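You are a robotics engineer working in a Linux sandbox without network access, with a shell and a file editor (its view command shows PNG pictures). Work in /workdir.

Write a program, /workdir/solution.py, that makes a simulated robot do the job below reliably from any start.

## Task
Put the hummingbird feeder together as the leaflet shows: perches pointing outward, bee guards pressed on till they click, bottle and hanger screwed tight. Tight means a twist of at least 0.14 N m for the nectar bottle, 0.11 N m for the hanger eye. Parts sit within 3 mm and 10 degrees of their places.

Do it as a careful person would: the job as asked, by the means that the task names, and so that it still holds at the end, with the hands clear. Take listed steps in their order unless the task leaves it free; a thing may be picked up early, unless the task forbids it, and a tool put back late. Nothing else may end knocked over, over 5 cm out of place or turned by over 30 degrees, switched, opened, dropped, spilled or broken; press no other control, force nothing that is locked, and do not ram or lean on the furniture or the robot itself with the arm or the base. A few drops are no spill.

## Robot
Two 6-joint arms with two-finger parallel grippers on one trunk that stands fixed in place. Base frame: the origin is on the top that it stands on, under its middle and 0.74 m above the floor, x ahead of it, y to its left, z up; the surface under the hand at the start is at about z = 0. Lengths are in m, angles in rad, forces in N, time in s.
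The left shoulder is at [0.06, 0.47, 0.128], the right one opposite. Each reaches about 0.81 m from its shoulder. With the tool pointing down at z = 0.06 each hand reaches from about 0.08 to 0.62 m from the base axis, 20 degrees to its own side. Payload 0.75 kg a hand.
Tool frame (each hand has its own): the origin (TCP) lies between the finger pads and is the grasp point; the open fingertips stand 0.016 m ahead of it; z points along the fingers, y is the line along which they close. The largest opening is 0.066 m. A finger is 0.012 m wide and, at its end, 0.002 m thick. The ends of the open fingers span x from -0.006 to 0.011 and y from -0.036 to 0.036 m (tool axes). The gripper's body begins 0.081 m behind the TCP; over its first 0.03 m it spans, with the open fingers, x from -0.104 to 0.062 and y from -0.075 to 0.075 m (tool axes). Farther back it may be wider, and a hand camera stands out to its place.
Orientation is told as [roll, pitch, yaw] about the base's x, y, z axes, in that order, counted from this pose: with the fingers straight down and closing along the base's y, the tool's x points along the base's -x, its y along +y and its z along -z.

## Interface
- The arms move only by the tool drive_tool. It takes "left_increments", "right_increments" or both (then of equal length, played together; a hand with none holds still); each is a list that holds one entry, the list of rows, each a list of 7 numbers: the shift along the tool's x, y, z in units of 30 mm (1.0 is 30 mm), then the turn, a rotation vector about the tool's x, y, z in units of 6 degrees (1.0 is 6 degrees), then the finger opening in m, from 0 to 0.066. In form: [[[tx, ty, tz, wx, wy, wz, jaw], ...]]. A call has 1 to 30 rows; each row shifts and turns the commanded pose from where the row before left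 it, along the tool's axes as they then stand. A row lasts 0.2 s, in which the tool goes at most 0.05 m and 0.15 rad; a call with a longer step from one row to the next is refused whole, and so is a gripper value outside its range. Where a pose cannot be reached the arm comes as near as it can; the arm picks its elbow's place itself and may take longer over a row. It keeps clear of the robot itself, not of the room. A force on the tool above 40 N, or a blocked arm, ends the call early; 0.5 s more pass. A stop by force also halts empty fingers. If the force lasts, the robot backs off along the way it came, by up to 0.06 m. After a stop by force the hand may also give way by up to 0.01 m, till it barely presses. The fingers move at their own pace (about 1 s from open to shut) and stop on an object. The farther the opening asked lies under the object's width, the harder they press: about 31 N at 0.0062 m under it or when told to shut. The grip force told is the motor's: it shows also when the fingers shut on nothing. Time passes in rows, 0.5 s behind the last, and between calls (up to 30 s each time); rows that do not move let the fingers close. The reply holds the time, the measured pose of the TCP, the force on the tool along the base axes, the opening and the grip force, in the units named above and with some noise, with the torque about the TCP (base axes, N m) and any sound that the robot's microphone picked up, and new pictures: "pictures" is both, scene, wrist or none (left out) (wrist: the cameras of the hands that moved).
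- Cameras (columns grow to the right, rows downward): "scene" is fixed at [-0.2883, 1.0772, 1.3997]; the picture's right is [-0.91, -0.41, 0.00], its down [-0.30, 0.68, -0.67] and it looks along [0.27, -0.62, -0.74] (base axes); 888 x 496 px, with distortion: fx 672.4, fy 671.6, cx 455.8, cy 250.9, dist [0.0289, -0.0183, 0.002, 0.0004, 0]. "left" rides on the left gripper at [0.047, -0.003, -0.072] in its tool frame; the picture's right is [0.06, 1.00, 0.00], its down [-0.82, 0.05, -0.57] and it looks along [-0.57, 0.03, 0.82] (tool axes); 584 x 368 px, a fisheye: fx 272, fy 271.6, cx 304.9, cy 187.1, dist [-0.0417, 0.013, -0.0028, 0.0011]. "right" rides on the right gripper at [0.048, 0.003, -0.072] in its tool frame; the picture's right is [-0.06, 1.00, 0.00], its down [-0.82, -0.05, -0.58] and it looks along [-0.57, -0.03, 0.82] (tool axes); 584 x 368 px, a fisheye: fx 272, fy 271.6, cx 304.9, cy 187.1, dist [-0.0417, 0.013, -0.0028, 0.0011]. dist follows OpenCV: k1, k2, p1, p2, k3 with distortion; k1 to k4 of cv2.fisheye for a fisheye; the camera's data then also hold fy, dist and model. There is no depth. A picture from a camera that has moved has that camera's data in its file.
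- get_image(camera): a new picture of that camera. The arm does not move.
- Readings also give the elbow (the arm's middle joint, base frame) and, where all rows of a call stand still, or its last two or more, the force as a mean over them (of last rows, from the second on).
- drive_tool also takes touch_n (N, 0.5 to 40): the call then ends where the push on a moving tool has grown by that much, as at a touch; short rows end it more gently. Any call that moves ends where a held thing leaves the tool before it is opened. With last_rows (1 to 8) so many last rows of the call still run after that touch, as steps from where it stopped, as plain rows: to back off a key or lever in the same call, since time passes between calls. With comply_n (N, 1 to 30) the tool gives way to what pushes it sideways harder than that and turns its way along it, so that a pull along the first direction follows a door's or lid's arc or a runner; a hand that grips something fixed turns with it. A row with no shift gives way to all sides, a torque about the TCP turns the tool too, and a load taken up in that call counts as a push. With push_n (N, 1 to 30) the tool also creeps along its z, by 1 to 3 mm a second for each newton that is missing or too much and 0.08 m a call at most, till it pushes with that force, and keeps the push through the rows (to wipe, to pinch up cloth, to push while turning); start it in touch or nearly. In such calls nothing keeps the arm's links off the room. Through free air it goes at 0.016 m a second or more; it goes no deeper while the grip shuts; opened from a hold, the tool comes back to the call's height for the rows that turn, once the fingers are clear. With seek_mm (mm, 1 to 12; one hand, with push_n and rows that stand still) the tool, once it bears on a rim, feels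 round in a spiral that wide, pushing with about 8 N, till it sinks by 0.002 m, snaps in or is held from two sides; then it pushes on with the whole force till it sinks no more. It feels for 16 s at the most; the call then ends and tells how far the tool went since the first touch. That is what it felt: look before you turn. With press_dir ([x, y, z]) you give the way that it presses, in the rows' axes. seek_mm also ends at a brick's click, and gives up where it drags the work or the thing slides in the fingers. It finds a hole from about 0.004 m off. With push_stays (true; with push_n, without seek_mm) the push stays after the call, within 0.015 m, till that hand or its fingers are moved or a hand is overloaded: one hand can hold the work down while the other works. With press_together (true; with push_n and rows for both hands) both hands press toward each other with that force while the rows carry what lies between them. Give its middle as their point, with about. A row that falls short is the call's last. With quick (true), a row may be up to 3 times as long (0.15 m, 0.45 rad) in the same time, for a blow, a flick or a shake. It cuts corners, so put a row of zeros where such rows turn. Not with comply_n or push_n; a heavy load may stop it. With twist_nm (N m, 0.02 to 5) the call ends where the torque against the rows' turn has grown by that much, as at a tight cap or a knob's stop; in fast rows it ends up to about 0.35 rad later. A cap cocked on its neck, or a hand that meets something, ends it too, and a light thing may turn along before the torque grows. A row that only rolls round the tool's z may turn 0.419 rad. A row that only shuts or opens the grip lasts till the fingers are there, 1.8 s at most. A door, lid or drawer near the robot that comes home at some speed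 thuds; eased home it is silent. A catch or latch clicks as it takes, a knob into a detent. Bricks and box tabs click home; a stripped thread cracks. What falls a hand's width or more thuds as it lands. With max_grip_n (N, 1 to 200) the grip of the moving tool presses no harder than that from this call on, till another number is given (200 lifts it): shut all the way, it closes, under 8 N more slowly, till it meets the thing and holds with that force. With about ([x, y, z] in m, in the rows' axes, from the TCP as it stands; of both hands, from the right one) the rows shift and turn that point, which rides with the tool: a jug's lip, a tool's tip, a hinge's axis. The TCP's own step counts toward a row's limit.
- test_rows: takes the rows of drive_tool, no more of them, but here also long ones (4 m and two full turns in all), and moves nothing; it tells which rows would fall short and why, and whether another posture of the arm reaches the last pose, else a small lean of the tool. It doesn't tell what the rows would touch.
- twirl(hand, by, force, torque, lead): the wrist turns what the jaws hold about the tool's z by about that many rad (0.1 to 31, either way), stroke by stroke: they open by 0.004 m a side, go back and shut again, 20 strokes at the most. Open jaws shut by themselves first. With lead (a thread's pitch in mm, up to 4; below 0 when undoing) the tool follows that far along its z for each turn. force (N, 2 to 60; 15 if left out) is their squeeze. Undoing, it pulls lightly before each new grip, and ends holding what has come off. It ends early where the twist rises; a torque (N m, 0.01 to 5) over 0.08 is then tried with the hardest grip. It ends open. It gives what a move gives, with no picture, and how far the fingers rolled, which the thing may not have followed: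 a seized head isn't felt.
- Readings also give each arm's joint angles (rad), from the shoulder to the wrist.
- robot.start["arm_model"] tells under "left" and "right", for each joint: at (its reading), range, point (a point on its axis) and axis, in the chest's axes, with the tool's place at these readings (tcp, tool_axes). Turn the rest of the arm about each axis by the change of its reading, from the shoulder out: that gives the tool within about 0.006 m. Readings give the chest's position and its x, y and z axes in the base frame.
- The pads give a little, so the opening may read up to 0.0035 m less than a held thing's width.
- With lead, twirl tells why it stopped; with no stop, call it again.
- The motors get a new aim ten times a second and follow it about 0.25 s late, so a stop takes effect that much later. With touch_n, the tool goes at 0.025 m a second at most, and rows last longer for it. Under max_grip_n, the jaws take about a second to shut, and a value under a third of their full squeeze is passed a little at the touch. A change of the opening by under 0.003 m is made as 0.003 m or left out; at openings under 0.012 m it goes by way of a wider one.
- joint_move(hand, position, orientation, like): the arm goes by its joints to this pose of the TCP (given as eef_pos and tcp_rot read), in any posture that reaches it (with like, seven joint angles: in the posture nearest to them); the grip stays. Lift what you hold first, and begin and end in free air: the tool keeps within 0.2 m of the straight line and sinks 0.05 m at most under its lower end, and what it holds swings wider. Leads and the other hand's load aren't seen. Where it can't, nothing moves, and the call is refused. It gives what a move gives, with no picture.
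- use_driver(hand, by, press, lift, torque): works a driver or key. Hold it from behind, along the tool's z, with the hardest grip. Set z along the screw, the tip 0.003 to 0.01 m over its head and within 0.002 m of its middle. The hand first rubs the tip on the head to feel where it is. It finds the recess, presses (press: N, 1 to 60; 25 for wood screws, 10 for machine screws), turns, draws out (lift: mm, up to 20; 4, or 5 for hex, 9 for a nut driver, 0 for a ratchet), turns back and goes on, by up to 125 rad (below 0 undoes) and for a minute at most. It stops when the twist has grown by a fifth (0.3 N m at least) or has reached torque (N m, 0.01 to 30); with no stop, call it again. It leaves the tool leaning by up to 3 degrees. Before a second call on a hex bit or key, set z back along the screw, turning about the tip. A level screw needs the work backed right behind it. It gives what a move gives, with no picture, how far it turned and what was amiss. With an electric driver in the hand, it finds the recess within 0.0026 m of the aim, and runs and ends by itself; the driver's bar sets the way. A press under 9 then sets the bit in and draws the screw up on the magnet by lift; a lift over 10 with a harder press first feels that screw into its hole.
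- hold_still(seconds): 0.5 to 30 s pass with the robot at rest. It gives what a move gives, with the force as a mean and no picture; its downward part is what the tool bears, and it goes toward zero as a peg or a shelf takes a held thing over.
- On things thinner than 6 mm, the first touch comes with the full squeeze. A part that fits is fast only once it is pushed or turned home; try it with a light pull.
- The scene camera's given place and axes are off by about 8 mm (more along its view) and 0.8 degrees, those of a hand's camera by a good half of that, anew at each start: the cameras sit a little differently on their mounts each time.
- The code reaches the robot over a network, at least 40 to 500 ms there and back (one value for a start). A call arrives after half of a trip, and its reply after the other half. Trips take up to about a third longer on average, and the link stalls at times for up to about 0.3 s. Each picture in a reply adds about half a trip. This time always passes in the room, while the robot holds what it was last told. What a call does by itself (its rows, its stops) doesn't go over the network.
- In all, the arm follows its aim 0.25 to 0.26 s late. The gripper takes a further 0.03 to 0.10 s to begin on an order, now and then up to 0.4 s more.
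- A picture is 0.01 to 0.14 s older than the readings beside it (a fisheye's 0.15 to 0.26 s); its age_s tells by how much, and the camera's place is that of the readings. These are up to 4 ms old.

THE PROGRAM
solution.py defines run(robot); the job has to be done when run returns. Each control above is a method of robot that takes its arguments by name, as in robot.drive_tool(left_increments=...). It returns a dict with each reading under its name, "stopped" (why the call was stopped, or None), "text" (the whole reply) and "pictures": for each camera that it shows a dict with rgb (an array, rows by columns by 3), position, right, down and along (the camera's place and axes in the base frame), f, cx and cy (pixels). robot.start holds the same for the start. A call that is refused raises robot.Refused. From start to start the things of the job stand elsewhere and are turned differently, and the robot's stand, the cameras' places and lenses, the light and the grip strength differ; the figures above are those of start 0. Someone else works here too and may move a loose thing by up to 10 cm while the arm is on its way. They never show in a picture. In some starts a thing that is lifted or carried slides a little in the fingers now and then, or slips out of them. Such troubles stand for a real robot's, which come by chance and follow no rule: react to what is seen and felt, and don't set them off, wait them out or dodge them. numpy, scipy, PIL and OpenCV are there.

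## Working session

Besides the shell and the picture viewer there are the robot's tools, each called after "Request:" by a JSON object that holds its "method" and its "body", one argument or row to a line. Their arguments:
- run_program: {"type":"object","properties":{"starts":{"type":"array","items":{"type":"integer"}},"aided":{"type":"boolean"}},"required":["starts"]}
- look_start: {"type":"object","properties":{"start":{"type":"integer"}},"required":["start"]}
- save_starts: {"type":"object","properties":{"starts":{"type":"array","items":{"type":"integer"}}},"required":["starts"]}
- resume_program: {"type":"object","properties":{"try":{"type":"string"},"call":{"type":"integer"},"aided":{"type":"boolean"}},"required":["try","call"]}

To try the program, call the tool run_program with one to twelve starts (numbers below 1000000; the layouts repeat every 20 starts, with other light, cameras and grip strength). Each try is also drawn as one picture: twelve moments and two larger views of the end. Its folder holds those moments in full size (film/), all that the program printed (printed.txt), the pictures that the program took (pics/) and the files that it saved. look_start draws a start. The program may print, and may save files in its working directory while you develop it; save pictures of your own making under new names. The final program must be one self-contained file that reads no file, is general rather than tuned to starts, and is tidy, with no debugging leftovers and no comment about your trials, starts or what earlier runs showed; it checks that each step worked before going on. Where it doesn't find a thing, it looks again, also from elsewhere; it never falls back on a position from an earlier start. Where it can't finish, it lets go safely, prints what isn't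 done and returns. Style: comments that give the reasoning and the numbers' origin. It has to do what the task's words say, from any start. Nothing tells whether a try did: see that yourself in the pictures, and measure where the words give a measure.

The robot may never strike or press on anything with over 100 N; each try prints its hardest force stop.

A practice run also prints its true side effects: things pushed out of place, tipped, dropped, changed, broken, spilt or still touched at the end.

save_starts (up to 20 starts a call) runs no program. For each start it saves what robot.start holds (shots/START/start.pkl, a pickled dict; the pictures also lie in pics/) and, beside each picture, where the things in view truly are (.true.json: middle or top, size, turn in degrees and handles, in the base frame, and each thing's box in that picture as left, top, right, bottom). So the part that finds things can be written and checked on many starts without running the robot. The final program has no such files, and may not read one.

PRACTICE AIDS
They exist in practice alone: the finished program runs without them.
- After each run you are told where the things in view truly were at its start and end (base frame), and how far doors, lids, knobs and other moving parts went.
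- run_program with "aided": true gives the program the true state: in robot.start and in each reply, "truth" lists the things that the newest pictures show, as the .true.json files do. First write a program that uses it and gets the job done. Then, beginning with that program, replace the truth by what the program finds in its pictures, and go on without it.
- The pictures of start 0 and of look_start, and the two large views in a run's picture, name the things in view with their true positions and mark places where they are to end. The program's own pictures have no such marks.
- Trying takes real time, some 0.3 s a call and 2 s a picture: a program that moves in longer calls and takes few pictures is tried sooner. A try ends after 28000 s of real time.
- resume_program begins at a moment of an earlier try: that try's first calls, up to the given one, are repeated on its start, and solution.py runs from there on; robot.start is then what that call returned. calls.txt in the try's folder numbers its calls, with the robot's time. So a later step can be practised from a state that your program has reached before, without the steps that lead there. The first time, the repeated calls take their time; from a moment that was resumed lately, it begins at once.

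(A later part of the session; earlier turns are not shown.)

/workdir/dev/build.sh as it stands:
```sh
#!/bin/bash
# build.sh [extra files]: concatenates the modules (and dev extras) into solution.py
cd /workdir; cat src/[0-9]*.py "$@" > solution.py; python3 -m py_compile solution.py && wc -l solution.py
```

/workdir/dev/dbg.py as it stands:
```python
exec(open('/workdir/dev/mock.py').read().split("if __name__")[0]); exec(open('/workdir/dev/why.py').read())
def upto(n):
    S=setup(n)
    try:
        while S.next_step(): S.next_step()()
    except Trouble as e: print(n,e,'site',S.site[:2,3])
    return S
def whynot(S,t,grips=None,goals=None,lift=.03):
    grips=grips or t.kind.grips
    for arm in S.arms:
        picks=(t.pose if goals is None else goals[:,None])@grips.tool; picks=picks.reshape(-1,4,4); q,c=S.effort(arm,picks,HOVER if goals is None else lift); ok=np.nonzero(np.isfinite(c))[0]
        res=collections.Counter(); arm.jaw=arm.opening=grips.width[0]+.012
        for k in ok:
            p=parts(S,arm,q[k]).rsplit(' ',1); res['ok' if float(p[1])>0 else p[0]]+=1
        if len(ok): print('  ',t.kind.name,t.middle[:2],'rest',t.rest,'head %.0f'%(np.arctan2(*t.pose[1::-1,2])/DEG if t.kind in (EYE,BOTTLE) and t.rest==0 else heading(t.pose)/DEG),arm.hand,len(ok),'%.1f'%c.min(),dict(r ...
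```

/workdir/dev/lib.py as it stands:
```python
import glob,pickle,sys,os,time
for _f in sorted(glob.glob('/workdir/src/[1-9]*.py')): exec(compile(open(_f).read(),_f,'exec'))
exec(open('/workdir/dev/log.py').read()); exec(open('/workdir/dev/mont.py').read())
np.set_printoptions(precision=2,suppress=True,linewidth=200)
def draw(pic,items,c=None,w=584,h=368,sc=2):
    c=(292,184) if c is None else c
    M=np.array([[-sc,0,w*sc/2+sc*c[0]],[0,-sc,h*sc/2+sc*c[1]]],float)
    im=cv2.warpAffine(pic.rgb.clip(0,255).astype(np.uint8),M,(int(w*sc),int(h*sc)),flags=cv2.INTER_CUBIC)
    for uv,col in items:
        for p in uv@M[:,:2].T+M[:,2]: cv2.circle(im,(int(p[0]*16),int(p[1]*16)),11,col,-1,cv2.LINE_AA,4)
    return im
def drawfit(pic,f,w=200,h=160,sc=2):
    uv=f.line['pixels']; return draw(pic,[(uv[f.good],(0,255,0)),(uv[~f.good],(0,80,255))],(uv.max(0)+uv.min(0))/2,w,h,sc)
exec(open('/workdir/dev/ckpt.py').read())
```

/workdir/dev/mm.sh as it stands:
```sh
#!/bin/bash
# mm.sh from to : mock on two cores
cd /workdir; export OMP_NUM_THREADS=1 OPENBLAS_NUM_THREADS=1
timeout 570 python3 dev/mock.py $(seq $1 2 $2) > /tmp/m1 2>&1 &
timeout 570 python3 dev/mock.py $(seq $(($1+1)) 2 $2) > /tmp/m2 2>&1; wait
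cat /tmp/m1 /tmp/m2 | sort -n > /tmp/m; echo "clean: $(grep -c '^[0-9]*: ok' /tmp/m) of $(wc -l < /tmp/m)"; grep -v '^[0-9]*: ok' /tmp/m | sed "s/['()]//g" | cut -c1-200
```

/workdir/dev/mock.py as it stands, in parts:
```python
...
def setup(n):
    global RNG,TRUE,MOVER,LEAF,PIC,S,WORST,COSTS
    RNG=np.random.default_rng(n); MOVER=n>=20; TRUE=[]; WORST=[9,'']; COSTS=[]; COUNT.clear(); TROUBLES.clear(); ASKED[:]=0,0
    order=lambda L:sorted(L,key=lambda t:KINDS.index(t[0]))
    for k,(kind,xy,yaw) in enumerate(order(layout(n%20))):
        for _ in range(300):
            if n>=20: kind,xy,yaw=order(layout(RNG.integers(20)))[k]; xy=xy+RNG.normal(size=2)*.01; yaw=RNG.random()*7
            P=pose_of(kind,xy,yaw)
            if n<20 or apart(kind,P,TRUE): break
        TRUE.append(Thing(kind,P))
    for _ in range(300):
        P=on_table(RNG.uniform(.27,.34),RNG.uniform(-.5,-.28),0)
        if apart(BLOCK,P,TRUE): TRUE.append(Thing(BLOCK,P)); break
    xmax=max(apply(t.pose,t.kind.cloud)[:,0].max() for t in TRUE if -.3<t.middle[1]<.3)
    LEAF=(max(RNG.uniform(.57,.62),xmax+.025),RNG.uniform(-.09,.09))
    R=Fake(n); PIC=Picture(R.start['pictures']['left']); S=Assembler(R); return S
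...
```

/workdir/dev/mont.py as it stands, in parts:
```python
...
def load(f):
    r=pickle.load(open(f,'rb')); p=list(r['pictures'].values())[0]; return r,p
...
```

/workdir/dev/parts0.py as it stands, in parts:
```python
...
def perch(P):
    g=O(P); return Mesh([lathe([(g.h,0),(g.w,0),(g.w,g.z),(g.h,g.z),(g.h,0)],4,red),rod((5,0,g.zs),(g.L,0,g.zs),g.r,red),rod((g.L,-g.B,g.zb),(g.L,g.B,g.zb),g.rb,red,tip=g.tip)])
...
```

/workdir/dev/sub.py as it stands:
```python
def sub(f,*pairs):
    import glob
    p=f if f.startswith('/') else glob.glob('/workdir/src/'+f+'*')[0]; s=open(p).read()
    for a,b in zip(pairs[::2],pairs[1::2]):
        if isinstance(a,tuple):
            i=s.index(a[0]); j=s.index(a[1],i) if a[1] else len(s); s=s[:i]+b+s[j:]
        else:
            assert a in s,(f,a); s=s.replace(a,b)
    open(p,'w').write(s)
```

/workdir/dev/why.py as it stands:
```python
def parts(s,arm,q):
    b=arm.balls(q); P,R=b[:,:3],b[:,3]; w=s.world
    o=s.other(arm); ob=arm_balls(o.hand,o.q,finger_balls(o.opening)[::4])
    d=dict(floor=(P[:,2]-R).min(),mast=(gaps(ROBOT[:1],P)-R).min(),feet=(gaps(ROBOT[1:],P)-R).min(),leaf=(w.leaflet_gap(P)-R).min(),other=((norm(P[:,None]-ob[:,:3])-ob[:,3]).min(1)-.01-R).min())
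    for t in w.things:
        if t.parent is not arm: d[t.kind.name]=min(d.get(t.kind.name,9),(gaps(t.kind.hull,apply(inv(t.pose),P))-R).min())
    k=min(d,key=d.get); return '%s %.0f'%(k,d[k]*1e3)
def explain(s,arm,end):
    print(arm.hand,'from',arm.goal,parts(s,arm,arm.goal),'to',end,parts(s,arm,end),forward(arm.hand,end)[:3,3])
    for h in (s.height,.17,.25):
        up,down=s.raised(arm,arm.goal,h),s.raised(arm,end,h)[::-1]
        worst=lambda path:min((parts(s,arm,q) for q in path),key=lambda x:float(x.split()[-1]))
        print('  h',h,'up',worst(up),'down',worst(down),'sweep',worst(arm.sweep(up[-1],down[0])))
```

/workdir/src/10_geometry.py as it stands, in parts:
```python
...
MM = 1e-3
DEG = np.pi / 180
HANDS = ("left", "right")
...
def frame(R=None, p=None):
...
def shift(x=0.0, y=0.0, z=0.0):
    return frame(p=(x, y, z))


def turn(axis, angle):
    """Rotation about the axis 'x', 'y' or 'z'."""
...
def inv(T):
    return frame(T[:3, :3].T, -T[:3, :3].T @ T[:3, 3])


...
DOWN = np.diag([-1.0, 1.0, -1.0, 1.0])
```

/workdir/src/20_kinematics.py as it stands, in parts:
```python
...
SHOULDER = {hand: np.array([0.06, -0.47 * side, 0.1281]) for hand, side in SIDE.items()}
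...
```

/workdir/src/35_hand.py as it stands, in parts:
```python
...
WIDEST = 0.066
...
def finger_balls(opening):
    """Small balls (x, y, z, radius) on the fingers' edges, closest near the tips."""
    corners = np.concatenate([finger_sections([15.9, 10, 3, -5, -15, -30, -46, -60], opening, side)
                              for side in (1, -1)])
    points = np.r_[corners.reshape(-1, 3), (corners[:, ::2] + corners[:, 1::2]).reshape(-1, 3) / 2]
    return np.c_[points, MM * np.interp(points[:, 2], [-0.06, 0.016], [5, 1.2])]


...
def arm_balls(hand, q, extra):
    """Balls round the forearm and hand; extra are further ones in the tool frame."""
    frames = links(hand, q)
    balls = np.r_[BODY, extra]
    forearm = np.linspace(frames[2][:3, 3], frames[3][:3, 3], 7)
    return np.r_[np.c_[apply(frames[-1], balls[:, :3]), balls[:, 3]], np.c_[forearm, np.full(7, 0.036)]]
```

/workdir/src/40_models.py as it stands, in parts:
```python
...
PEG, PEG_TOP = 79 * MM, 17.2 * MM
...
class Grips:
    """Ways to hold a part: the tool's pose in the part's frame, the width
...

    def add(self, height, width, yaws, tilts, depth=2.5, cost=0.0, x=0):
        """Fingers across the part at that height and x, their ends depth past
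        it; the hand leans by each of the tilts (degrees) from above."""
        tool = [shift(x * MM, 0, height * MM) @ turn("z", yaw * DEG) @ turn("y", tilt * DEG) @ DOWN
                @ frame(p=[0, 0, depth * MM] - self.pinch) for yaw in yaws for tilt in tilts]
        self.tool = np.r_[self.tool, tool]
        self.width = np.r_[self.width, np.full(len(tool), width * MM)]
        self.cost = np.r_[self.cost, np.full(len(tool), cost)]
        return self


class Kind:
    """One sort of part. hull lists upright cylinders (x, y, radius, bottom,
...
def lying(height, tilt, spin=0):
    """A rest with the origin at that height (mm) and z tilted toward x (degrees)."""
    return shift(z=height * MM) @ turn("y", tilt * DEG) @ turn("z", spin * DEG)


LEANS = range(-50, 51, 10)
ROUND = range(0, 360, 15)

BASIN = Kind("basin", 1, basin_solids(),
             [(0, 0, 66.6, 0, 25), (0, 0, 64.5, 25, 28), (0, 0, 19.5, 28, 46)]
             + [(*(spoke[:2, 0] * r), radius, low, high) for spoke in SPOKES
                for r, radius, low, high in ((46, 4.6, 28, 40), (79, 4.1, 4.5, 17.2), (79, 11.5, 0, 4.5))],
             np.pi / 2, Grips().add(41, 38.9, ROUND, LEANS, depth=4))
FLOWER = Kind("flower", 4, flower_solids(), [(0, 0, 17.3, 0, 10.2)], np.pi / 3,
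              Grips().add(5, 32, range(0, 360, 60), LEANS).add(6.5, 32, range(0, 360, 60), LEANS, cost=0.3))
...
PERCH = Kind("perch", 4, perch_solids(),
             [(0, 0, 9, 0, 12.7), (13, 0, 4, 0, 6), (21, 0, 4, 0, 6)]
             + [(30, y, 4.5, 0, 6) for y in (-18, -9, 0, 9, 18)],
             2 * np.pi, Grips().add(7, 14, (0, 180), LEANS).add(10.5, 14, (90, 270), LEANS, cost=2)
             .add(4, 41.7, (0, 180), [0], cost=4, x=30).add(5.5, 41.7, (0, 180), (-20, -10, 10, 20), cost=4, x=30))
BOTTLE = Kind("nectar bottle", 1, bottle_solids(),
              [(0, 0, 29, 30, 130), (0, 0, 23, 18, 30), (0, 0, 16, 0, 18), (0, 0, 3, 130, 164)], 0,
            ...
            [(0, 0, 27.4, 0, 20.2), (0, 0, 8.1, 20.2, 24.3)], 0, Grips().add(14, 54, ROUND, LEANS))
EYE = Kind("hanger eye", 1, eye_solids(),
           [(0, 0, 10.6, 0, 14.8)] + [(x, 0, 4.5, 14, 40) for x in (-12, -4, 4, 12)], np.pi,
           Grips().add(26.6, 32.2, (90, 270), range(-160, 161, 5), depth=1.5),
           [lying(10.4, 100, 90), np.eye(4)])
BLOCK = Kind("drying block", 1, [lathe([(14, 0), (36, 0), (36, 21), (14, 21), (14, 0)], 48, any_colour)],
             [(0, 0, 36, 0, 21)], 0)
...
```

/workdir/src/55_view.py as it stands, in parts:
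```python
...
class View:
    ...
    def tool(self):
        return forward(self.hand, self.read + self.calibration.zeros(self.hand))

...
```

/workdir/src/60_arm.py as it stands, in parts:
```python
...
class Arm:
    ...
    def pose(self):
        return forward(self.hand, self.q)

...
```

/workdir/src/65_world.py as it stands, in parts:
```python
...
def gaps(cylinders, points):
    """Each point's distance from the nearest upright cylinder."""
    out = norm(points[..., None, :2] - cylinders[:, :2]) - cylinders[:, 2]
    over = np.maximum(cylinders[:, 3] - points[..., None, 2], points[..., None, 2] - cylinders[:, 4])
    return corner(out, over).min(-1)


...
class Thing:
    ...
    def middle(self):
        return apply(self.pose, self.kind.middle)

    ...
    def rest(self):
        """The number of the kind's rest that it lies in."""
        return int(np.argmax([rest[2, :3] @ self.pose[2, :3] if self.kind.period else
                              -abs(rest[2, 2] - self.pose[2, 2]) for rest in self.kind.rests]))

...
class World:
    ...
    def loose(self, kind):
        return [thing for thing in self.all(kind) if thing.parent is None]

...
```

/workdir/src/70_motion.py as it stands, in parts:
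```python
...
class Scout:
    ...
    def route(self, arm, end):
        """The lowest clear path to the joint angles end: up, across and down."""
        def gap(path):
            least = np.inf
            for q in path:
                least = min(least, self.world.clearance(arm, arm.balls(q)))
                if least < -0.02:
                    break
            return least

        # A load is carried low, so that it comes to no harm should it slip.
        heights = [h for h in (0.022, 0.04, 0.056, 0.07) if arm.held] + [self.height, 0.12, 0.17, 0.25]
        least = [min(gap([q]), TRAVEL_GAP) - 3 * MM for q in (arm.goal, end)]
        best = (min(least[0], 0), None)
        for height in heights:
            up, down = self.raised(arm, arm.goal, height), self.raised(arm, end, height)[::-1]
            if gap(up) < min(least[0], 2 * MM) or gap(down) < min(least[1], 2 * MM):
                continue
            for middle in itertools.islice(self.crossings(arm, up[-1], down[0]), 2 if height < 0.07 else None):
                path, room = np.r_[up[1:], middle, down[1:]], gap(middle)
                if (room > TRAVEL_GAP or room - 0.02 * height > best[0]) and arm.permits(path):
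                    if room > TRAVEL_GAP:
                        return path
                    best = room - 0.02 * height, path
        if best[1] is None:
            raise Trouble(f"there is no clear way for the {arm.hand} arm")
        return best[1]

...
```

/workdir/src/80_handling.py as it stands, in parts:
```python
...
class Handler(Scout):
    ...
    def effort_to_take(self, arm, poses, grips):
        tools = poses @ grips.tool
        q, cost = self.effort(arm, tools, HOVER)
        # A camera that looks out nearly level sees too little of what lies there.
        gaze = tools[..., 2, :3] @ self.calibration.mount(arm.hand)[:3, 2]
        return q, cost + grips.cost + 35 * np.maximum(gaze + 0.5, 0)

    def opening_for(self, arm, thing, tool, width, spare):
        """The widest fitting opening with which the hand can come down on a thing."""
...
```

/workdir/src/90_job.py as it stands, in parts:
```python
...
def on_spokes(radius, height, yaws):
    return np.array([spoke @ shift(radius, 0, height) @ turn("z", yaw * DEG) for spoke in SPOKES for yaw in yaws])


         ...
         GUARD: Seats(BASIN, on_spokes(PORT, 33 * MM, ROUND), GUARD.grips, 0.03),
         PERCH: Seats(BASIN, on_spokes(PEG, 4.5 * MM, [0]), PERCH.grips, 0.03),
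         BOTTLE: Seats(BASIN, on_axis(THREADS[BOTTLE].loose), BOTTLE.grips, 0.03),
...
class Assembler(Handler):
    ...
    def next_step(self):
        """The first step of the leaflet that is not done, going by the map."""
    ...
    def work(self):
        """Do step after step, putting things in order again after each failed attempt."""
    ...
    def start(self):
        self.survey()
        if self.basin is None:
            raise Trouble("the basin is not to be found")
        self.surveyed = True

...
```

```bash
cd /workdir && cat runs/025*/printed.txt | cut -c1-1500; python3 - <<'E'
import json,glob
for f in glob.glob('/workdir/shots/7/pics/*scene*.true.json'):
    d=json.load(open(f)); 
    for t in (d if isinstance(d,list) else d['things']): print(t['name'],t['centre'],t['size'],t['yaw'])
import pickle
for n in range(20):
    s=pickle.load(open(f'/workdir/shots/{n}/start.pkl','rb')); print(n,s['chest position'], s['arm_model']['left'][0] if isinstance(s['arm_model']['left'],list) else str(s['arm_model']['left'])[:150])
E
```

```text
still bad with jaw 5mm: 40 of 40
hanger eye [ 0.107 -0.314] 5°g9:47,27,-,-, 10°g15:41,20,-,-, 14°g17:31,13,-,-, 19°g18:22,-,-,-, 25°g19:-,-,-,-, 30°g20:-,-,-,-, 35°g20:-,-,-,-, 39°g21:-,-,-,-, 45°g21:-,-,-,-, 50°g21:-,-,-,-, 55°g21:-,-,-,-, 59°g21:-,-,-,-, 50°g21:-,-,-,-, 45°g21:-,-,-,-, 39°g20:-,-,-,-, 35°g20:-,-,-,-, 30°g19:-,-,-,-, 25°g18:-,-,-,-, 19°g15:36,15,-,-, 14°g12:43,23,-,-, 10°g10:51,29,4,-, 5°g5:54,35,8,-,
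perch [0.179 0.437] 10°g3:85,65,40,5, 19°g4:85,65,41,6, 29°g5:87,67,42,6, 40°g5:87,67,42,7, 50°g6:89,69,44,9, 40°g5:87,67,41,6, 29°g4:85,66,41,6, 40°g6:81,60,36,-, 29°g5:81,60,36,-, 10°g4:80,60,34,-, 19°g5:81,60,36,-, 29°g5:81,62,36,-, 40°g6:81,61,35,-, 50°g6:83,63,38,-,
perch [0.211 0.447] 50°g20:72,53,28,-, 40°g12:67,48,23,-, 29°g6:65,44,20,-, 19°g3:64,43,18,-, 10°g1:62,41,16,-, 19°g3:64,43,18,-, 29°g7:65,44,20,-, 40°g14:67,47,23,-, 50°g24:71,51,27,-, 0°g15:-,-,-,-, 10°g33:-,-,-,-, 19°g42:-,-,-,-, 29°g42:-,-,-,-, 40°g42:-,-,-,-, 50°g42:-,-,-,-,
perch [0.203 0.451] 10°g6:80,61,34,-, 19°g15:78,57,32,-, 29°g23:76,57,31,-, 40°g24:76,56,31,-, 50°g25:75,54,29,-, 50°g25:80,59,33,-, 40°g24:78,59,34,-, 29°g23:78,59,34,-, 19°g12:79,59,34,-, 10°g4:80,60,35,-, 10°g28:18,-,-,-, 19°g29:-,-,-,-, 29°g29:-,-,-,-, 40°g29:-,-,-,-, 50°g29:-,-,-,-, 29°g21:-,-,-,-, 19°g0:-,-,-,-,
perch [0.176 0.433] 10°g8:59,37,6,-, 19°g9:-,-,-,-, 29°g9:-,-,-,-, 40°g9:-,-,-,-, 50°g9:82,64,36,-, 50°g2:81,62,37,-, 40°g2:81,61,35,-, 40°g2:81,61,35,-, 50°g3:81,61,36,-,
feeder basin [0.191, 0.029, 0.023] [0.176, 0.176, 0.046] 4.0
feeder flower [0.421, 0.39, 0.005] [0.033, 0.033, 0.01] -101.0
feeder perch [0.374, 0.184, 0.007] [0.04, 0.042, 0.013] 26.0
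feeder flower [0.231, 0.351, 0.005] [0.033, 0.033, 0.01] -62.0
feeder perch [0.19, 0.444, 0.007] [0.04, 0.042, 0.013] 30.0
feeder flower [0.599, 0.348, 0.005] [0.033, 0.033, 0.01] -115.0
feeder perch [0.223, 0.241, 0.007] [0.04, 0.042, 0.013] -128.0
feeder flower [0.456, 0.158, 0.005] [0.033, 0.033, 0.01] -145.0
feeder perch [0.417, 0.093, 0.007] [0.04, 0.042, 0.013] 166.0
ant moat [0.521, 0.033, 0.012] [0.055, 0.055, 0.024] 32.0
bee guard [0.528, -0.161, 0.008] [0.016, 0.016, 0.015] -52.0
bee guard [0.323, 0.03, 0.008] [0.016, 0.016, 0.015] -12.0
bee guard [0.428, -0.377, 0.008] [0.016, 0.016, 0.015] 167.0
bee guard [0.35, -0.177, 0.008] [0.016, 0.016, 0.015] 134.0
nectar bottle [0.477, -0.196, 0.028] [0.058, 0.058, 0.164] 148.0
hanger eye [0.427, -0.461, 0.007] [0.033, 0.021, 0.043] -135.0
0 [0.0001, 0.0, 0.1281] {'at': [0.96429, 0.60004, 0.0, 0.72012, 0.00105, 1.84673, 0.95539], 'range': [[-3.05433, 3.05433], [-1.81514, 1.22173], [0.0, 0.0], [0.03491, 3.10669]
1 [-0.0, -0.0002, 0.128] {'at': [0.90164, 0.26686, 0.0, 1.24983, 0.00052, 1.64742, 0.89623], 'range': [[-3.05433, 3.05433], [-1.81514, 1.22173], [0.0, 0.0], [0.03491, 3.10669]
2 [-0.0, -0.0002, 0.1278] {'at': [0.9149, 0.36774, 0.0, 0.98245, 0.00297, 1.81392, 0.90722], 'range': [[-3.05433, 3.05433], [-1.81514, 1.22173], [0.0, 0.0], [0.03491, 3.10669],
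3 [-0.0001, -0.0, 0.128] {'at': [0.91944, 0.35308, 0.0, 1.12504, 0.0, 1.68773, 0.91124], 'range': [[-3.05433, 3.05433], [-1.81514, 1.22173], [0.0, 0.0], [0.03491, 3.10669], [-
4 [0.0, -0.0, 0.128] {'at': [-0.00576, -0.05794, 0.0, 1.50029, 0.00052, 1.71915, -0.00419], 'range': [[-3.05433, 3.05433], [-1.81514, 1.22173], [0.0, 0.0], [0.03491, 3.106
5 [-0.0, 0.0002, 0.128] {'at': [1.07181, 0.44104, 0.0, 0.81524, 0.00105, 1.9073, 1.06395], 'range': [[-3.05433, 3.05433], [-1.81514, 1.22173], [0.0, 0.0], [0.03491, 3.10669],
6 [0.0001, 0.0001, 0.1279] {'at': [0.90373, 0.27786, 0.0, 1.23761, 0.0, 1.64864, 0.89815], 'range': [[-3.05433, 3.05433], [-1.81514, 1.22173], [0.0, 0.0], [0.03491, 3.10669], [-
7 [0.0001, -0.0, 0.128] {'at': [0.94073, 0.47002, 0.0, 0.93969, 0.0014, 1.7565, 0.93445], 'range': [[-3.05433, 3.05433], [-1.81514, 1.22173], [0.0, 0.0], [0.03491, 3.10669], 
8 [-0.0, 0.0001, 0.1279] {'at': [0.88558, 0.17279, 0.0, 1.383, 0.00017, 1.60815, 0.88017], 'range': [[-3.05433, 3.05433], [-1.81514, 1.22173], [0.0, 0.0], [0.03491, 3.10669], 
9 [0.0, 0.0, 0.1281] {'at': [0.90199, 0.26354, 0.0, 1.25768, 0.00052, 1.6455, 0.89466], 'range': [[-3.05433, 3.05433], [-1.81514, 1.22173], [0.0, 0.0], [0.03491, 3.10669],
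10 [0.0001, -0.0002, 0.128] {'at': [0.87808, 0.1775, 0.0, 1.13516, 0.00087, 1.85267, 0.87284], 'range': [[-3.05433, 3.05433], [-1.81514, 1.22173], [0.0, 0.0], [0.03491, 3.10669],
11 [0.0, -0.0002, 0.128] {'at': [0.88959, 0.19652, 0.0, 1.35088, 0.0014, 1.61757, 0.88314], 'range': [[-3.05433, 3.05433], [-1.81514, 1.22173], [0.0, 0.0], [0.03491, 3.10669],
12 [0.0001, -0.0002, 0.1281] {'at': [0.89361, 0.2248, 0.0, 1.31109, 0.0, 1.62857, 0.88942], 'range': [[-3.05433, 3.05433], [-1.81514, 1.22173], [0.0, 0.0], [0.03491, 3.10669], [-3
13 [-0.0, -0.0001, 0.1279] {'at': [0.96098, 0.58381, 0.0, 0.74875, 0.00105, 1.83382, 0.9526], 'range': [[-3.05433, 3.05433], [-1.81514, 1.22173], [0.0, 0.0], [0.03491, 3.10669],
14 [0.0, -0.0001, 0.1279] {'at': [0.91577, 0.34034, 0.0, 1.14284, 0.0007, 1.68215, 0.91089], 'range': [[-3.05433, 3.05433], [-1.81514, 1.22173], [0.0, 0.0], [0.03491, 3.10669],
15 [0.0, -0.0002, 0.128] {'at': [1.11701, 0.71506, 0.0, 0.51435, 0.00105, 1.93749, 1.10933], 'range': [[-3.05433, 3.05433], [-1.81514, 1.22173], [0.0, 0.0], [0.03491, 3.10669]
16 [0.0, 0.0, 0.128] {'at': [0.96831, 0.6346, 0.0, 0.66113, 0.00052, 1.87152, 0.96063], 'range': [[-3.05433, 3.05433], [-1.81514, 1.22173], [0.0, 0.0], [0.03491, 3.10669],
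17 [0.0001, -0.0001, 0.1282] {'at': [1.10165, 0.58364, 0.0, 0.75049, 0.00087, 1.83347, 1.0917], 'range': [[-3.05433, 3.05433], [-1.81514, 1.22173], [0.0, 0.0], [0.03491, 3.10669],
18 [0.0001, -0.0001, 0.1279] {'at': [0.87406, 0.14626, 0.0, 1.19049, -0.00035, 1.82771, 0.87092], 'range': [[-3.05433, 3.05433], [-1.81514, 1.22173], [0.0, 0.0], [0.03491, 3.10669
19 [-0.0001, 0.0002, 0.128] {'at': [1.11317, 0.67248, 0.0, 0.59149, 0.00122, 1.90189, 1.10322], 'range': [[-3.05433, 3.05433], [-1.81514, 1.22173], [0.0, 0.0], [0.03491, 3.10669]
```

```bash
cd /workdir && python3 - <<'E'
exec(open('/workdir/dev/sub.py').read())
sub('40','depth=2.5, cost=0.0, x=0):\n        """Fingers across the part at that height and x, their ends depth past\n        it;','depth=2.5, cost=0.0, at=(0, 0)):\n        """Fingers across the part at that height and place, their ends depth past\n        it;',
 'shift(x * MM, 0, height * MM) @ turn("z", yaw * DEG)','frame(p=np.r_[at, height] * MM) @ turn("z", yaw * DEG)',
 ', cost=4, x=30).add(5.5, 41.7, (0, 180), (-20, -10, 10, 20), cost=4, x=30))',', cost=4, at=(30, 0)).add(5.5, 41.7, (0, 180), (-20, -10, 10, 20), cost=4, at=(30, 0)))')
sub('/workdir/dev/mock.py','if -.3<t.middle[1]<.3)','if -.36<t.middle[1]<.36)')
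E
python3 - <<'E'
exec(open('/workdir/dev/dbg.py').read())
S=upto(7)
t=S.world.loose(PERCH)[0]; arm=S.arms[0]
cyl=np.array([(SHOULDER[h][0]+.0114,SHOULDER[h][1],.0786,-1,.0524) for h in HANDS])
for name,h,w,yaws,at in (('across',5.5,6.1,(90,270),(30,-15)),('across',6.5,6.1,(90,270),(30,-15)),('end',6.5,41.7,(0,180),(28,0)),('end',5.5,41.7,(0,180),(32,0))):
  for yaw in yaws:
    for tilt in range(-40,41,10):
        g=Grips().add(h,w,[yaw],[tilt],at=at)
        q,c=S.effort_to_take(arm,t.pose,g); k=0
        if not np.isfinite(c[0]): continue
        arm.jaw=arm.opening=g.width[k]+.012
        b=arm_balls('left',q[k],finger_balls(WIDEST))[:-7]
        gg=gaps(cyl,b[:,:3])-.0308-b[:,3]
        print(name,h,at,yaw,tilt,'%.1f'%c[k],q[k].round(2),parts(S,arm,q[k]),'guard %.0f ball %d'%(gg.min()*1e3,gg.argmin()))
E
```

```text
7 the perch cannot be got at site [ 0.21 -0.01]
across 5.5 (30, -15) 90 -40 10.6 [ 0.59  0.12  2.42 -0.3   1.26  2.88] floor -1 guard 5 ball 33
across 5.5 (30, -15) 90 -30 4.6 [ 0.53 -0.02  2.51 -0.27  1.14  2.8 ] floor -0 guard -1 ball 45
across 5.5 (30, -15) 90 -20 1.9 [ 0.45 -0.16  2.59 -0.23  1.02  2.7 ] floor 0 guard -8 ball 45
across 5.5 (30, -15) 90 -10 2.3 [ 0.34 -0.29  2.67 -0.14  0.9   2.53] floor 1 guard -15 ball 45
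across 5.5 (30, -15) 90 0 3.0 [ 0.18 -0.4   2.74 -0.    0.8   2.28] floor 2 guard -22 ball 49
across 5.5 (30, -15) 270 0 2.8 [ 0.21 -0.38  2.73 -0.    0.79 -0.83] floor 2 guard -17 ball 83
across 5.5 (30, -15) 270 10 2.1 [ 0.36 -0.27  2.65 -0.14  0.9  -0.59] floor 1 guard -9 ball 83
across 5.5 (30, -15) 270 20 1.7 [ 0.47 -0.13  2.57 -0.22  1.01 -0.43] floor 0 guard -2 ball 79
across 5.5 (30, -15) 270 30 1.6 [ 0.54  0.    2.49 -0.27  1.13 -0.33] floor -0 guard 5 ball 75
across 5.5 (30, -15) 270 40 1.7 [ 0.6   0.14  2.41 -0.3   1.25 -0.26] floor -1 guard 6 ball 59
across 6.5 (30, -15) 90 -40 10.6 [ 0.59  0.12  2.42 -0.3   1.26  2.88] floor 0 guard 5 ball 33
across 6.5 (30, -15) 90 -30 4.6 [ 0.53 -0.02  2.51 -0.27  1.14  2.8 ] floor 1 guard -1 ball 45
across 6.5 (30, -15) 90 -20 1.9 [ 0.45 -0.16  2.59 -0.23  1.02  2.69] floor 1 guard -8 ball 45
across 6.5 (30, -15) 90 -10 2.2 [ 0.34 -0.29  2.67 -0.14  0.91  2.53] floor 2 guard -15 ball 45
across 6.5 (30, -15) 90 0 2.9 [ 0.18 -0.41  2.74 -0.    0.81  2.28] floor 3 guard -22 ball 45
across 6.5 (30, -15) 270 0 2.8 [ 0.21 -0.39  2.73 -0.    0.8  -0.83] floor 3 guard -17 ball 83
across 6.5 (30, -15) 270 10 2.1 [ 0.36 -0.27  2.65 -0.14  0.9  -0.59] floor 2 guard -9 ball 79
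across 6.5 (30, -15) 270 20 1.7 [ 0.47 -0.14  2.57 -0.22  1.01 -0.43] floor 1 guard -2 ball 79
across 6.5 (30, -15) 270 30 1.6 [ 0.54  0.    2.49 -0.27  1.13 -0.33] floor 1 guard 5 ball 75
across 6.5 (30, -15) 270 40 1.7 [ 0.6   0.14  2.41 -0.3   1.25 -0.26] floor 0 guard 6 ball 59
end 6.5 (28, 0) 0 10 2.3 [-0.01 -0.29  2.67  0.11  0.92  0.44] floor 2 guard -11 ball 44
end 6.5 (28, 0) 0 20 1.8 [-0.09 -0.15  2.58  0.17  1.03  0.32] floor 1 guard -3 ball 44
end 6.5 (28, 0) 0 30 1.6 [-0.15 -0.    2.5   0.2   1.15  0.24] floor 1 guard -1 ball 24
end 6.5 (28, 0) 0 40 1.7 [-0.19  0.14  2.41  0.22  1.27  0.19] floor 0 guard -1 ball 24
end 6.5 (28, 0) 180 -40 10.8 [-0.19  0.12  2.42  0.22  1.28 -2.94] floor 0 guard -1 ball 58
end 6.5 (28, 0) 180 -30 4.8 [-0.14 -0.03  2.51  0.2   1.16 -2.89] floor 1 guard -2 ball 74
end 6.5 (28, 0) 180 -20 2.1 [-0.08 -0.18  2.6   0.17  1.04 -2.81] floor 1 guard -10 ball 78
end 6.5 (28, 0) 180 -10 2.5 [ 0.01 -0.32  2.69  0.11  0.93 -2.68] feet -6 guard -18 ball 78
end 5.5 (32, 0) 0 10 2.2 [-0.02 -0.28  2.66  0.11  0.91  0.43] floor 1 guard -7 ball 44
end 5.5 (32, 0) 0 20 1.7 [-0.1  -0.13  2.57  0.16  1.03  0.31] floor 0 guard 1 ball 44
end 5.5 (32, 0) 0 30 1.5 [-0.16  0.01  2.48  0.2   1.15  0.24] floor -0 guard 3 ball 24
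end 5.5 (32, 0) 0 40 1.7 [-0.2   0.15  2.4   0.22  1.27  0.19] floor -1 guard 3 ball 24
end 5.5 (32, 0) 180 -40 10.7 [-0.19  0.13  2.41  0.22  1.28 -2.95] floor -1 guard 3 ball 58
end 5.5 (32, 0) 180 -30 4.8 [-0.15 -0.02  2.5   0.2   1.16 -2.89] floor -0 guard 2 ball 74
end 5.5 (32, 0) 180 -20 2.0 [-0.09 -0.16  2.59  0.17  1.04 -2.82] floor 0 guard -6 ball 78
end 5.5 (32, 0) 180 -10 2.4 [-0.   -0.3   2.68  0.11  0.92 -2.69] feet -5 guard -14 ball 78
```

```bash
cd /workdir && python3 - <<'E'
exec(open('/workdir/dev/sub.py').read())
sub('40',('             2 * np.pi, Grips().add(7, 14','BOTTLE = Kind('),'''             2 * np.pi, by_hub().add(5.5, 41.7, (0, 180), (-20, -10, 0, 10, 20), cost=4, at=(31, 0))
             .add(6, 6.1, (90, 270), (-30, -20, 20, 30), cost=4, at=(30, -15))
             .add(6, 6.1, (90, 270), (-30, -20, 20, 30), cost=4, at=(30, 15)))
''','ROUND = range(0, 360, 15)\n','''ROUND = range(0, 360, 15)


def by_hub():
    """The grips for seating a perch. Its bar serves only to fetch it from a tight spot."""
    return Grips().add(7, 14, (0, 180), LEANS).add(10.5, 14, (90, 270), LEANS, cost=2)

''')
sub('90','on_spokes(PEG, 4.5 * MM, [0]), PERCH.grips','on_spokes(PEG, 4.5 * MM, [0]), by_hub()')
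E
dev/mm.sh 0 19; dev/mm.sh 20 59
```

```text
clean: 20 of 20
clean: 34 of 40
22: T837: no way to take the perch; ok sim 1226 cpu 13 puts {up_basin: 2, perch: 1, eye: 1} maxcost 7 asked [18, 0] 
28: T1021: no way to take the hanger eye; T1027: the hanger eye cannot be got at; T1030: the hanger eye cannot be got at; T1034: the hanger eye cannot be got at; T1041: the hanger eye cannot be got at
31: T506: there is no clear way for the left arm; T510: there is no clear way for the left arm; T513: there is no clear way for the left arm; T517: there is no clear way for the left arm; T521: there 
32: T1038: the hanger eye cannot be got at; T1042: the hanger eye cannot be got at; T1045: the hanger eye cannot be got at; T1053: the hanger eye cannot be got at; T1057: the hanger eye cannot be got 
48: T1032: the hanger eye cannot be got at; T1041: the hanger eye cannot be got at; T1049: the hanger eye cannot be got at; T1062: the hanger eye cannot be got at; T1071: the hanger eye cannot be got 
55: T488: there is no clear way for the left arm; T1094: the hanger eye cannot be got at; T1101: the hanger eye cannot be got at; T1104: the hanger eye cannot be got at; T1107: the hanger eye cannot b
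```

```bash
cd /workdir && python3 - <<'E' 2>&1 | cut -c1-260
exec(open('/workdir/dev/dbg.py').read())
for n in (28,32,48,55):
    S=setup(n)
    try: S.work()
    except Exception as e: print()
    print(n,'LEAF',np.round(LEAF,2))
    for t in S.world.loose(EYE): whynot(S,t)
S=setup(31)
try:
    while S.next_step(): S.next_step()()
except Trouble as e:
    tb=e.__traceback__
    while tb.tb_next: tb=tb.tb_next
    L=tb.tb_frame.f_locals; print(LEAF); explain(S,L['arm'],L['end']); print([f.name for f in traceback.extract_tb(e.__traceback__)])
E
```

```text
T1021: 'no way to take the hanger eye'); T1027: 'the hanger eye cannot be got at'); T1030: 'the hanger eye cannot be got at'); T1034: 'the hanger eye cannot be got at'); T1041: 'the hanger eye cannot be got at'); T1046: 'the hanger eye cannot be got at'); 
28 LEAF [0.59 0.07]
   hanger eye [ 0.56 -0.01] rest 0 head 85 right 9 2.9 {'leaf': 6, 'floor': 3}
T1038: 'the hanger eye cannot be got at'); T1042: 'the hanger eye cannot be got at'); T1045: 'the hanger eye cannot be got at'); T1053: 'the hanger eye cannot be got at'); T1057: 'the hanger eye cannot be got at'); T1060: 'the hanger eye cannot be got at'); 
32 LEAF [ 0.67 -0.05]
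T1032: 'the hanger eye cannot be got at'); T1041: 'the hanger eye cannot be got at'); T1049: 'the hanger eye cannot be got at'); T1062: 'the hanger eye cannot be got at'); T1071: 'the hanger eye cannot be got at'); T1079: 'the hanger eye cannot be got at'); 
48 LEAF [ 0.61 -0.01]
   hanger eye [ 0.11 -0.35] rest 0 head -166 right 19 2.2 {'ok': 9, 'floor': 10}
T488: 'there is no clear way for the left arm'); T1094: 'the hanger eye cannot be got at'); T1101: 'the hanger eye cannot be got at'); T1104: 'the hanger eye cannot be got at'); T1107: 'the hanger eye cannot be got at'); T1110: 'the hanger eye cannot be got at
55 LEAF [0.62 0.01]
   hanger eye [ 0.1  -0.35] rest 0 head 169 right 23 3.6 {'feet': 16, 'drying block': 1, 'floor': 6}
(np.float64(0.6592839313355289), -0.04808297373455729)
left from [ 1.19  0.5   1.33 -0.    1.31 -0.47] basin 26 to [1.39 0.32 1.75 0.37 1.16 1.22] mast 0 [0.06 0.06 0.06]
  h 0.075 up basin 26 down mast 0 sweep mast 0
  h 0.17 up basin 26 down mast 0 sweep mast 0
  h 0.25 up basin 26 down mast 0 sweep mast 0
['<module>', 'add_flower', 'take_for', 'take', 'travel', 'route']
```

```bash
cd /workdir && python3 - <<'E'
exec(open('/workdir/dev/sub.py').read())
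sub('70','best = (min(least[0], 0), None)','best = (min(*least, 0), None)')
sub('40','depth=2.5, cost=0.0, at=(0, 0)):','depth=2.5, cost=0.0, at=(0, 0), rest=np.eye(4)):',
 'it; the hand leans by each of the tilts (degrees) from above."""','it; the hand leans by each of the tilts (degrees) from above. All this is\n        told for the part in that rest."""',
 ('        tool = [frame(p=np.r_[at','        self.tool = np.r_'),'''        tool = [inv(rest) @ frame(p=np.r_[at, height] * MM) @ turn("z", yaw * DEG) @ turn("y", tilt * DEG)
                @ DOWN @ frame(p=[0, 0, depth * MM] - self.pinch) for yaw in yaws for tilt in tilts]
''',
 '''           Grips().add(26.6, 32.2, (90, 270), range(-160, 161, 5), depth=1.5),
           [lying(10.4, 100, 90), np.eye(4)])''','''           Grips().add(26.6, 32.2, (90, 270), range(-160, 161, 5), depth=1.5)
           .add(5, 43.6, (90, 270), range(-20, 21, 10), cost=6, at=(20.3, 0), rest=EYE_LYING),
           [EYE_LYING, np.eye(4)])''','EYE = Kind(','EYE_LYING = lying(10.4, 100, 90)\nEYE = Kind(')
E
for n in 28 31 32 48 55; do python3 dev/mock.py $n | cut -c1-200; done
```

```text
28: T1021: 'no way to take the hanger eye'); T1027: 'the hanger eye cannot be got at'); T1030: 'the hanger eye cannot be got at'); T1034: 'the hanger eye cannot be got at'); T1041: 'the hanger eye can
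31: ok sim 1249 cpu 9 puts {'up_basin': 2, 'bottle': 1, 'eye': 1} maxcost 7 asked [8, 0] body gap 2 travel/add_flower left mast 0 [1.39 0.28 1.71 0.36 1.24 1.26][0.06 0.06 0.09]
32: ok sim 1252 cpu 9 puts {'up_basin': 2, 'eye': 2} maxcost 35 asked [2, 0] 
48: T1032: 'the hanger eye cannot be got at'); T1041: 'the hanger eye cannot be got at'); T1050: 'the hanger eye cannot be got at'); T1063: 'the hanger eye cannot be got at'); T1073: 'the hanger eye c
55: ok sim 1300 cpu 22 puts {'up_basin': 3, 'eye': 2} maxcost 36 asked [23, 0] body gap 1 take/add_flower left mast 1 [ 1.41  0.34  1.71 -0.    1.09 -0.35][0.13 0.05 0.05]
```

```bash
cd /workdir && python3 - <<'E' 2>&1 | cut -c1-260
exec(open('/workdir/dev/dbg.py').read())
cyl=np.array([(SHOULDER[h][0]+.0114,SHOULDER[h][1],.0786,-1,.0524) for h in HANDS])
for n in (28,48):
    S=setup(n)
    try: S.work()
    except Exception as e: print()
    t=S.world.loose(EYE)[0]; arm=S.arms[1]; g=EYE.grips
    print(t.middle)
    q,c=S.effort_to_take(arm,t.pose,g)
    for k in np.nonzero(np.isfinite(c))[0]:
        arm.jaw=arm.opening=g.width[k]+.012
        b=arm_balls(arm.hand,q[k],finger_balls(WIDEST))[:-7]
        gg=gaps(cyl,b[:,:3])-.0308-b[:,3]
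        print(k,g.width[k],'%.1f'%c[k],q[k].round(2),parts(S,arm,q[k]),'guard %.0f'%(gg.min()*1e3),S.opening_for(arm,t,t.pose@g.tool[k],g.width[k],.003))
E
```

```text
T1021: 'no way to take the hanger eye'); T1027: 'the hanger eye cannot be got at'); T1030: 'the hanger eye cannot be got at'); T1034: 'the hanger eye cannot be got at'); T1041: 'the hanger eye cannot be got at'); T1046: 'the hanger eye cannot be got at'); 
[ 0.56 -0.01  0.01]
60 0.032200000000000006 3.6 [0.58 1.09 0.64 0.63 1.03 2.02] leaf -16 guard 426 None
61 0.032200000000000006 3.0 [0.57 1.05 0.76 0.76 0.95 1.88] leaf -19 guard 424 None
62 0.032200000000000006 2.9 [0.55 1.03 0.85 0.91 0.89 1.74] floor -24 guard 414 None
63 0.032200000000000006 3.3 [0.53 1.02 0.91 1.07 0.87 1.6 ] floor -38 guard 405 None
64 0.032200000000000006 3.8 [0.52 1.03 0.96 1.22 0.86 1.45] floor -52 guard 397 None
65 0.032200000000000006 24.4 [ 0.52  1.03  0.94  1.21  0.86 -1.67] leaf -27 guard 400 None
66 0.032200000000000006 20.9 [ 0.54  1.03  0.89  1.05  0.87 -1.52] leaf -24 guard 408 None
67 0.032200000000000006 17.6 [ 0.56  1.04  0.82  0.9   0.9  -1.37] leaf -20 guard 418 None
68 0.032200000000000006 14.7 [ 0.57  1.06  0.72  0.75  0.96 -1.23] leaf -17 guard 428 None
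T1032: 'the hanger eye cannot be got at'); T1041: 'the hanger eye cannot be got at'); T1050: 'the hanger eye cannot be got at'); T1063: 'the hanger eye cannot be got at'); T1073: 'the hanger eye cannot be got at'); T1081: 'the hanger eye cannot be got at'); 
[ 0.11 -0.35  0.01]
54 0.032200000000000006 3.0 [ 0.97 -0.38  2.74  0.14  0.92  0.63] feet 1 guard -35 None
55 0.032200000000000006 2.7 [ 0.9  -0.31  2.7   0.19  0.96  0.52] feet 1 guard -32 None
56 0.032200000000000006 2.5 [ 0.84 -0.23  2.67  0.23  1.01  0.44] floor 1 guard -29 None
57 0.032200000000000006 2.3 [ 0.79 -0.16  2.63  0.25  1.06  0.38] floor 1 guard -25 None
58 0.032200000000000006 2.2 [ 0.75 -0.08  2.59  0.27  1.11  0.32] floor 1 guard -22 None
59 0.032200000000000006 2.2 [ 0.72 -0.    2.55  0.29  1.16  0.28] floor 0 guard -19 None
60 0.032200000000000006 2.3 [0.69 0.07 2.51 0.3  1.22 0.24] floor 0 guard -18 None
61 0.032200000000000006 2.4 [0.67 0.15 2.48 0.31 1.27 0.21] floor -10 guard -17 None
62 0.032200000000000006 2.6 [0.65 0.23 2.44 0.31 1.32 0.19] floor -24 guard -17 None
63 0.032200000000000006 2.9 [0.63 0.3  2.4  0.32 1.37 0.16] floor -38 guard -17 None
64 0.032200000000000006 3.2 [0.62 0.37 2.37 0.32 1.43 0.14] floor -52 guard -17 None
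67 0.032200000000000006 17.7 [ 0.66  0.2   2.45  0.32  1.33 -2.95] floor -0 guard -17 None
68 0.032200000000000006 14.4 [ 0.68  0.12  2.49  0.31  1.28 -2.92] floor -0 guard -18 None
69 0.032200000000000006 11.2 [ 0.7   0.05  2.53  0.3   1.23 -2.89] floor 0 guard -21 None
70 0.032200000000000006 8.2 [ 0.73 -0.03  2.57  0.29  1.18 -2.85] floor 0 guard -24 None
71 0.032200000000000006 5.3 [ 0.77 -0.11  2.6   0.28  1.12 -2.81] floor 1 guard -27 None
72 0.032200000000000006 2.6 [ 0.81 -0.18  2.64  0.26  1.07 -2.75] floor 1 guard -30 None
73 0.032200000000000006 2.7 [ 0.86 -0.26  2.68  0.23  1.02 -2.68] feet 1 guard -32 None
74 0.032200000000000006 2.8 [ 0.92 -0.33  2.72  0.2   0.97 -2.6 ] feet 1 guard -32 None
130 0.0436 8.5 [ 1.37 -0.21  2.64 -0.17  1.03  2.81] feet -5 guard -12 None
131 0.0436 8.9 [ 1.28 -0.36  2.73 -0.11  0.93  2.67] feet -15 guard -20 None
138 0.0436 8.7 [ 1.3  -0.34  2.71 -0.11  0.92 -0.45] floor 0 guard -12 None
139 0.0436 8.1 [ 1.39 -0.18  2.63 -0.17  1.02 -0.32] floor -0 guard -5 None
```

```bash
cd /workdir && dev/build.sh dev/log.py dev/ckpt.py && python3 dev/check.py | tail -8
```

```text
2323 solution.py
unused local taken vacant
unused local q press_guard
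unused local kinds restore
unused local n restore
unused local T restore
unused globals ['offline', 'run', 'time']
unknown attrs ['BORDER_REPLICATE', 'CC_STAT_WIDTH', 'GaussianBlur', 'INTER_CUBIC', 'LINE_AA', 'MORPH_OPEN', 'Refused', '__dict__', 'arm', 'as_euler', 'as_matrix', 'as_rotvec', 'at', 'choice', 'circle', 'connectedComponentsWithStats', 'default_rng', 'format_exc', 'from_euler', 'from_matrix', 'from_rotvec', 'getcwd', 'grip', 'imwrite', 'islice', 'lift', 'makedirs', 'morphologyEx', 'namedtuple', 'pitch', 'poses', 'product', 'remap', 'suppress', 'svd', 'test_rows', 'tight', 'warpAffine']
unused methods []
```

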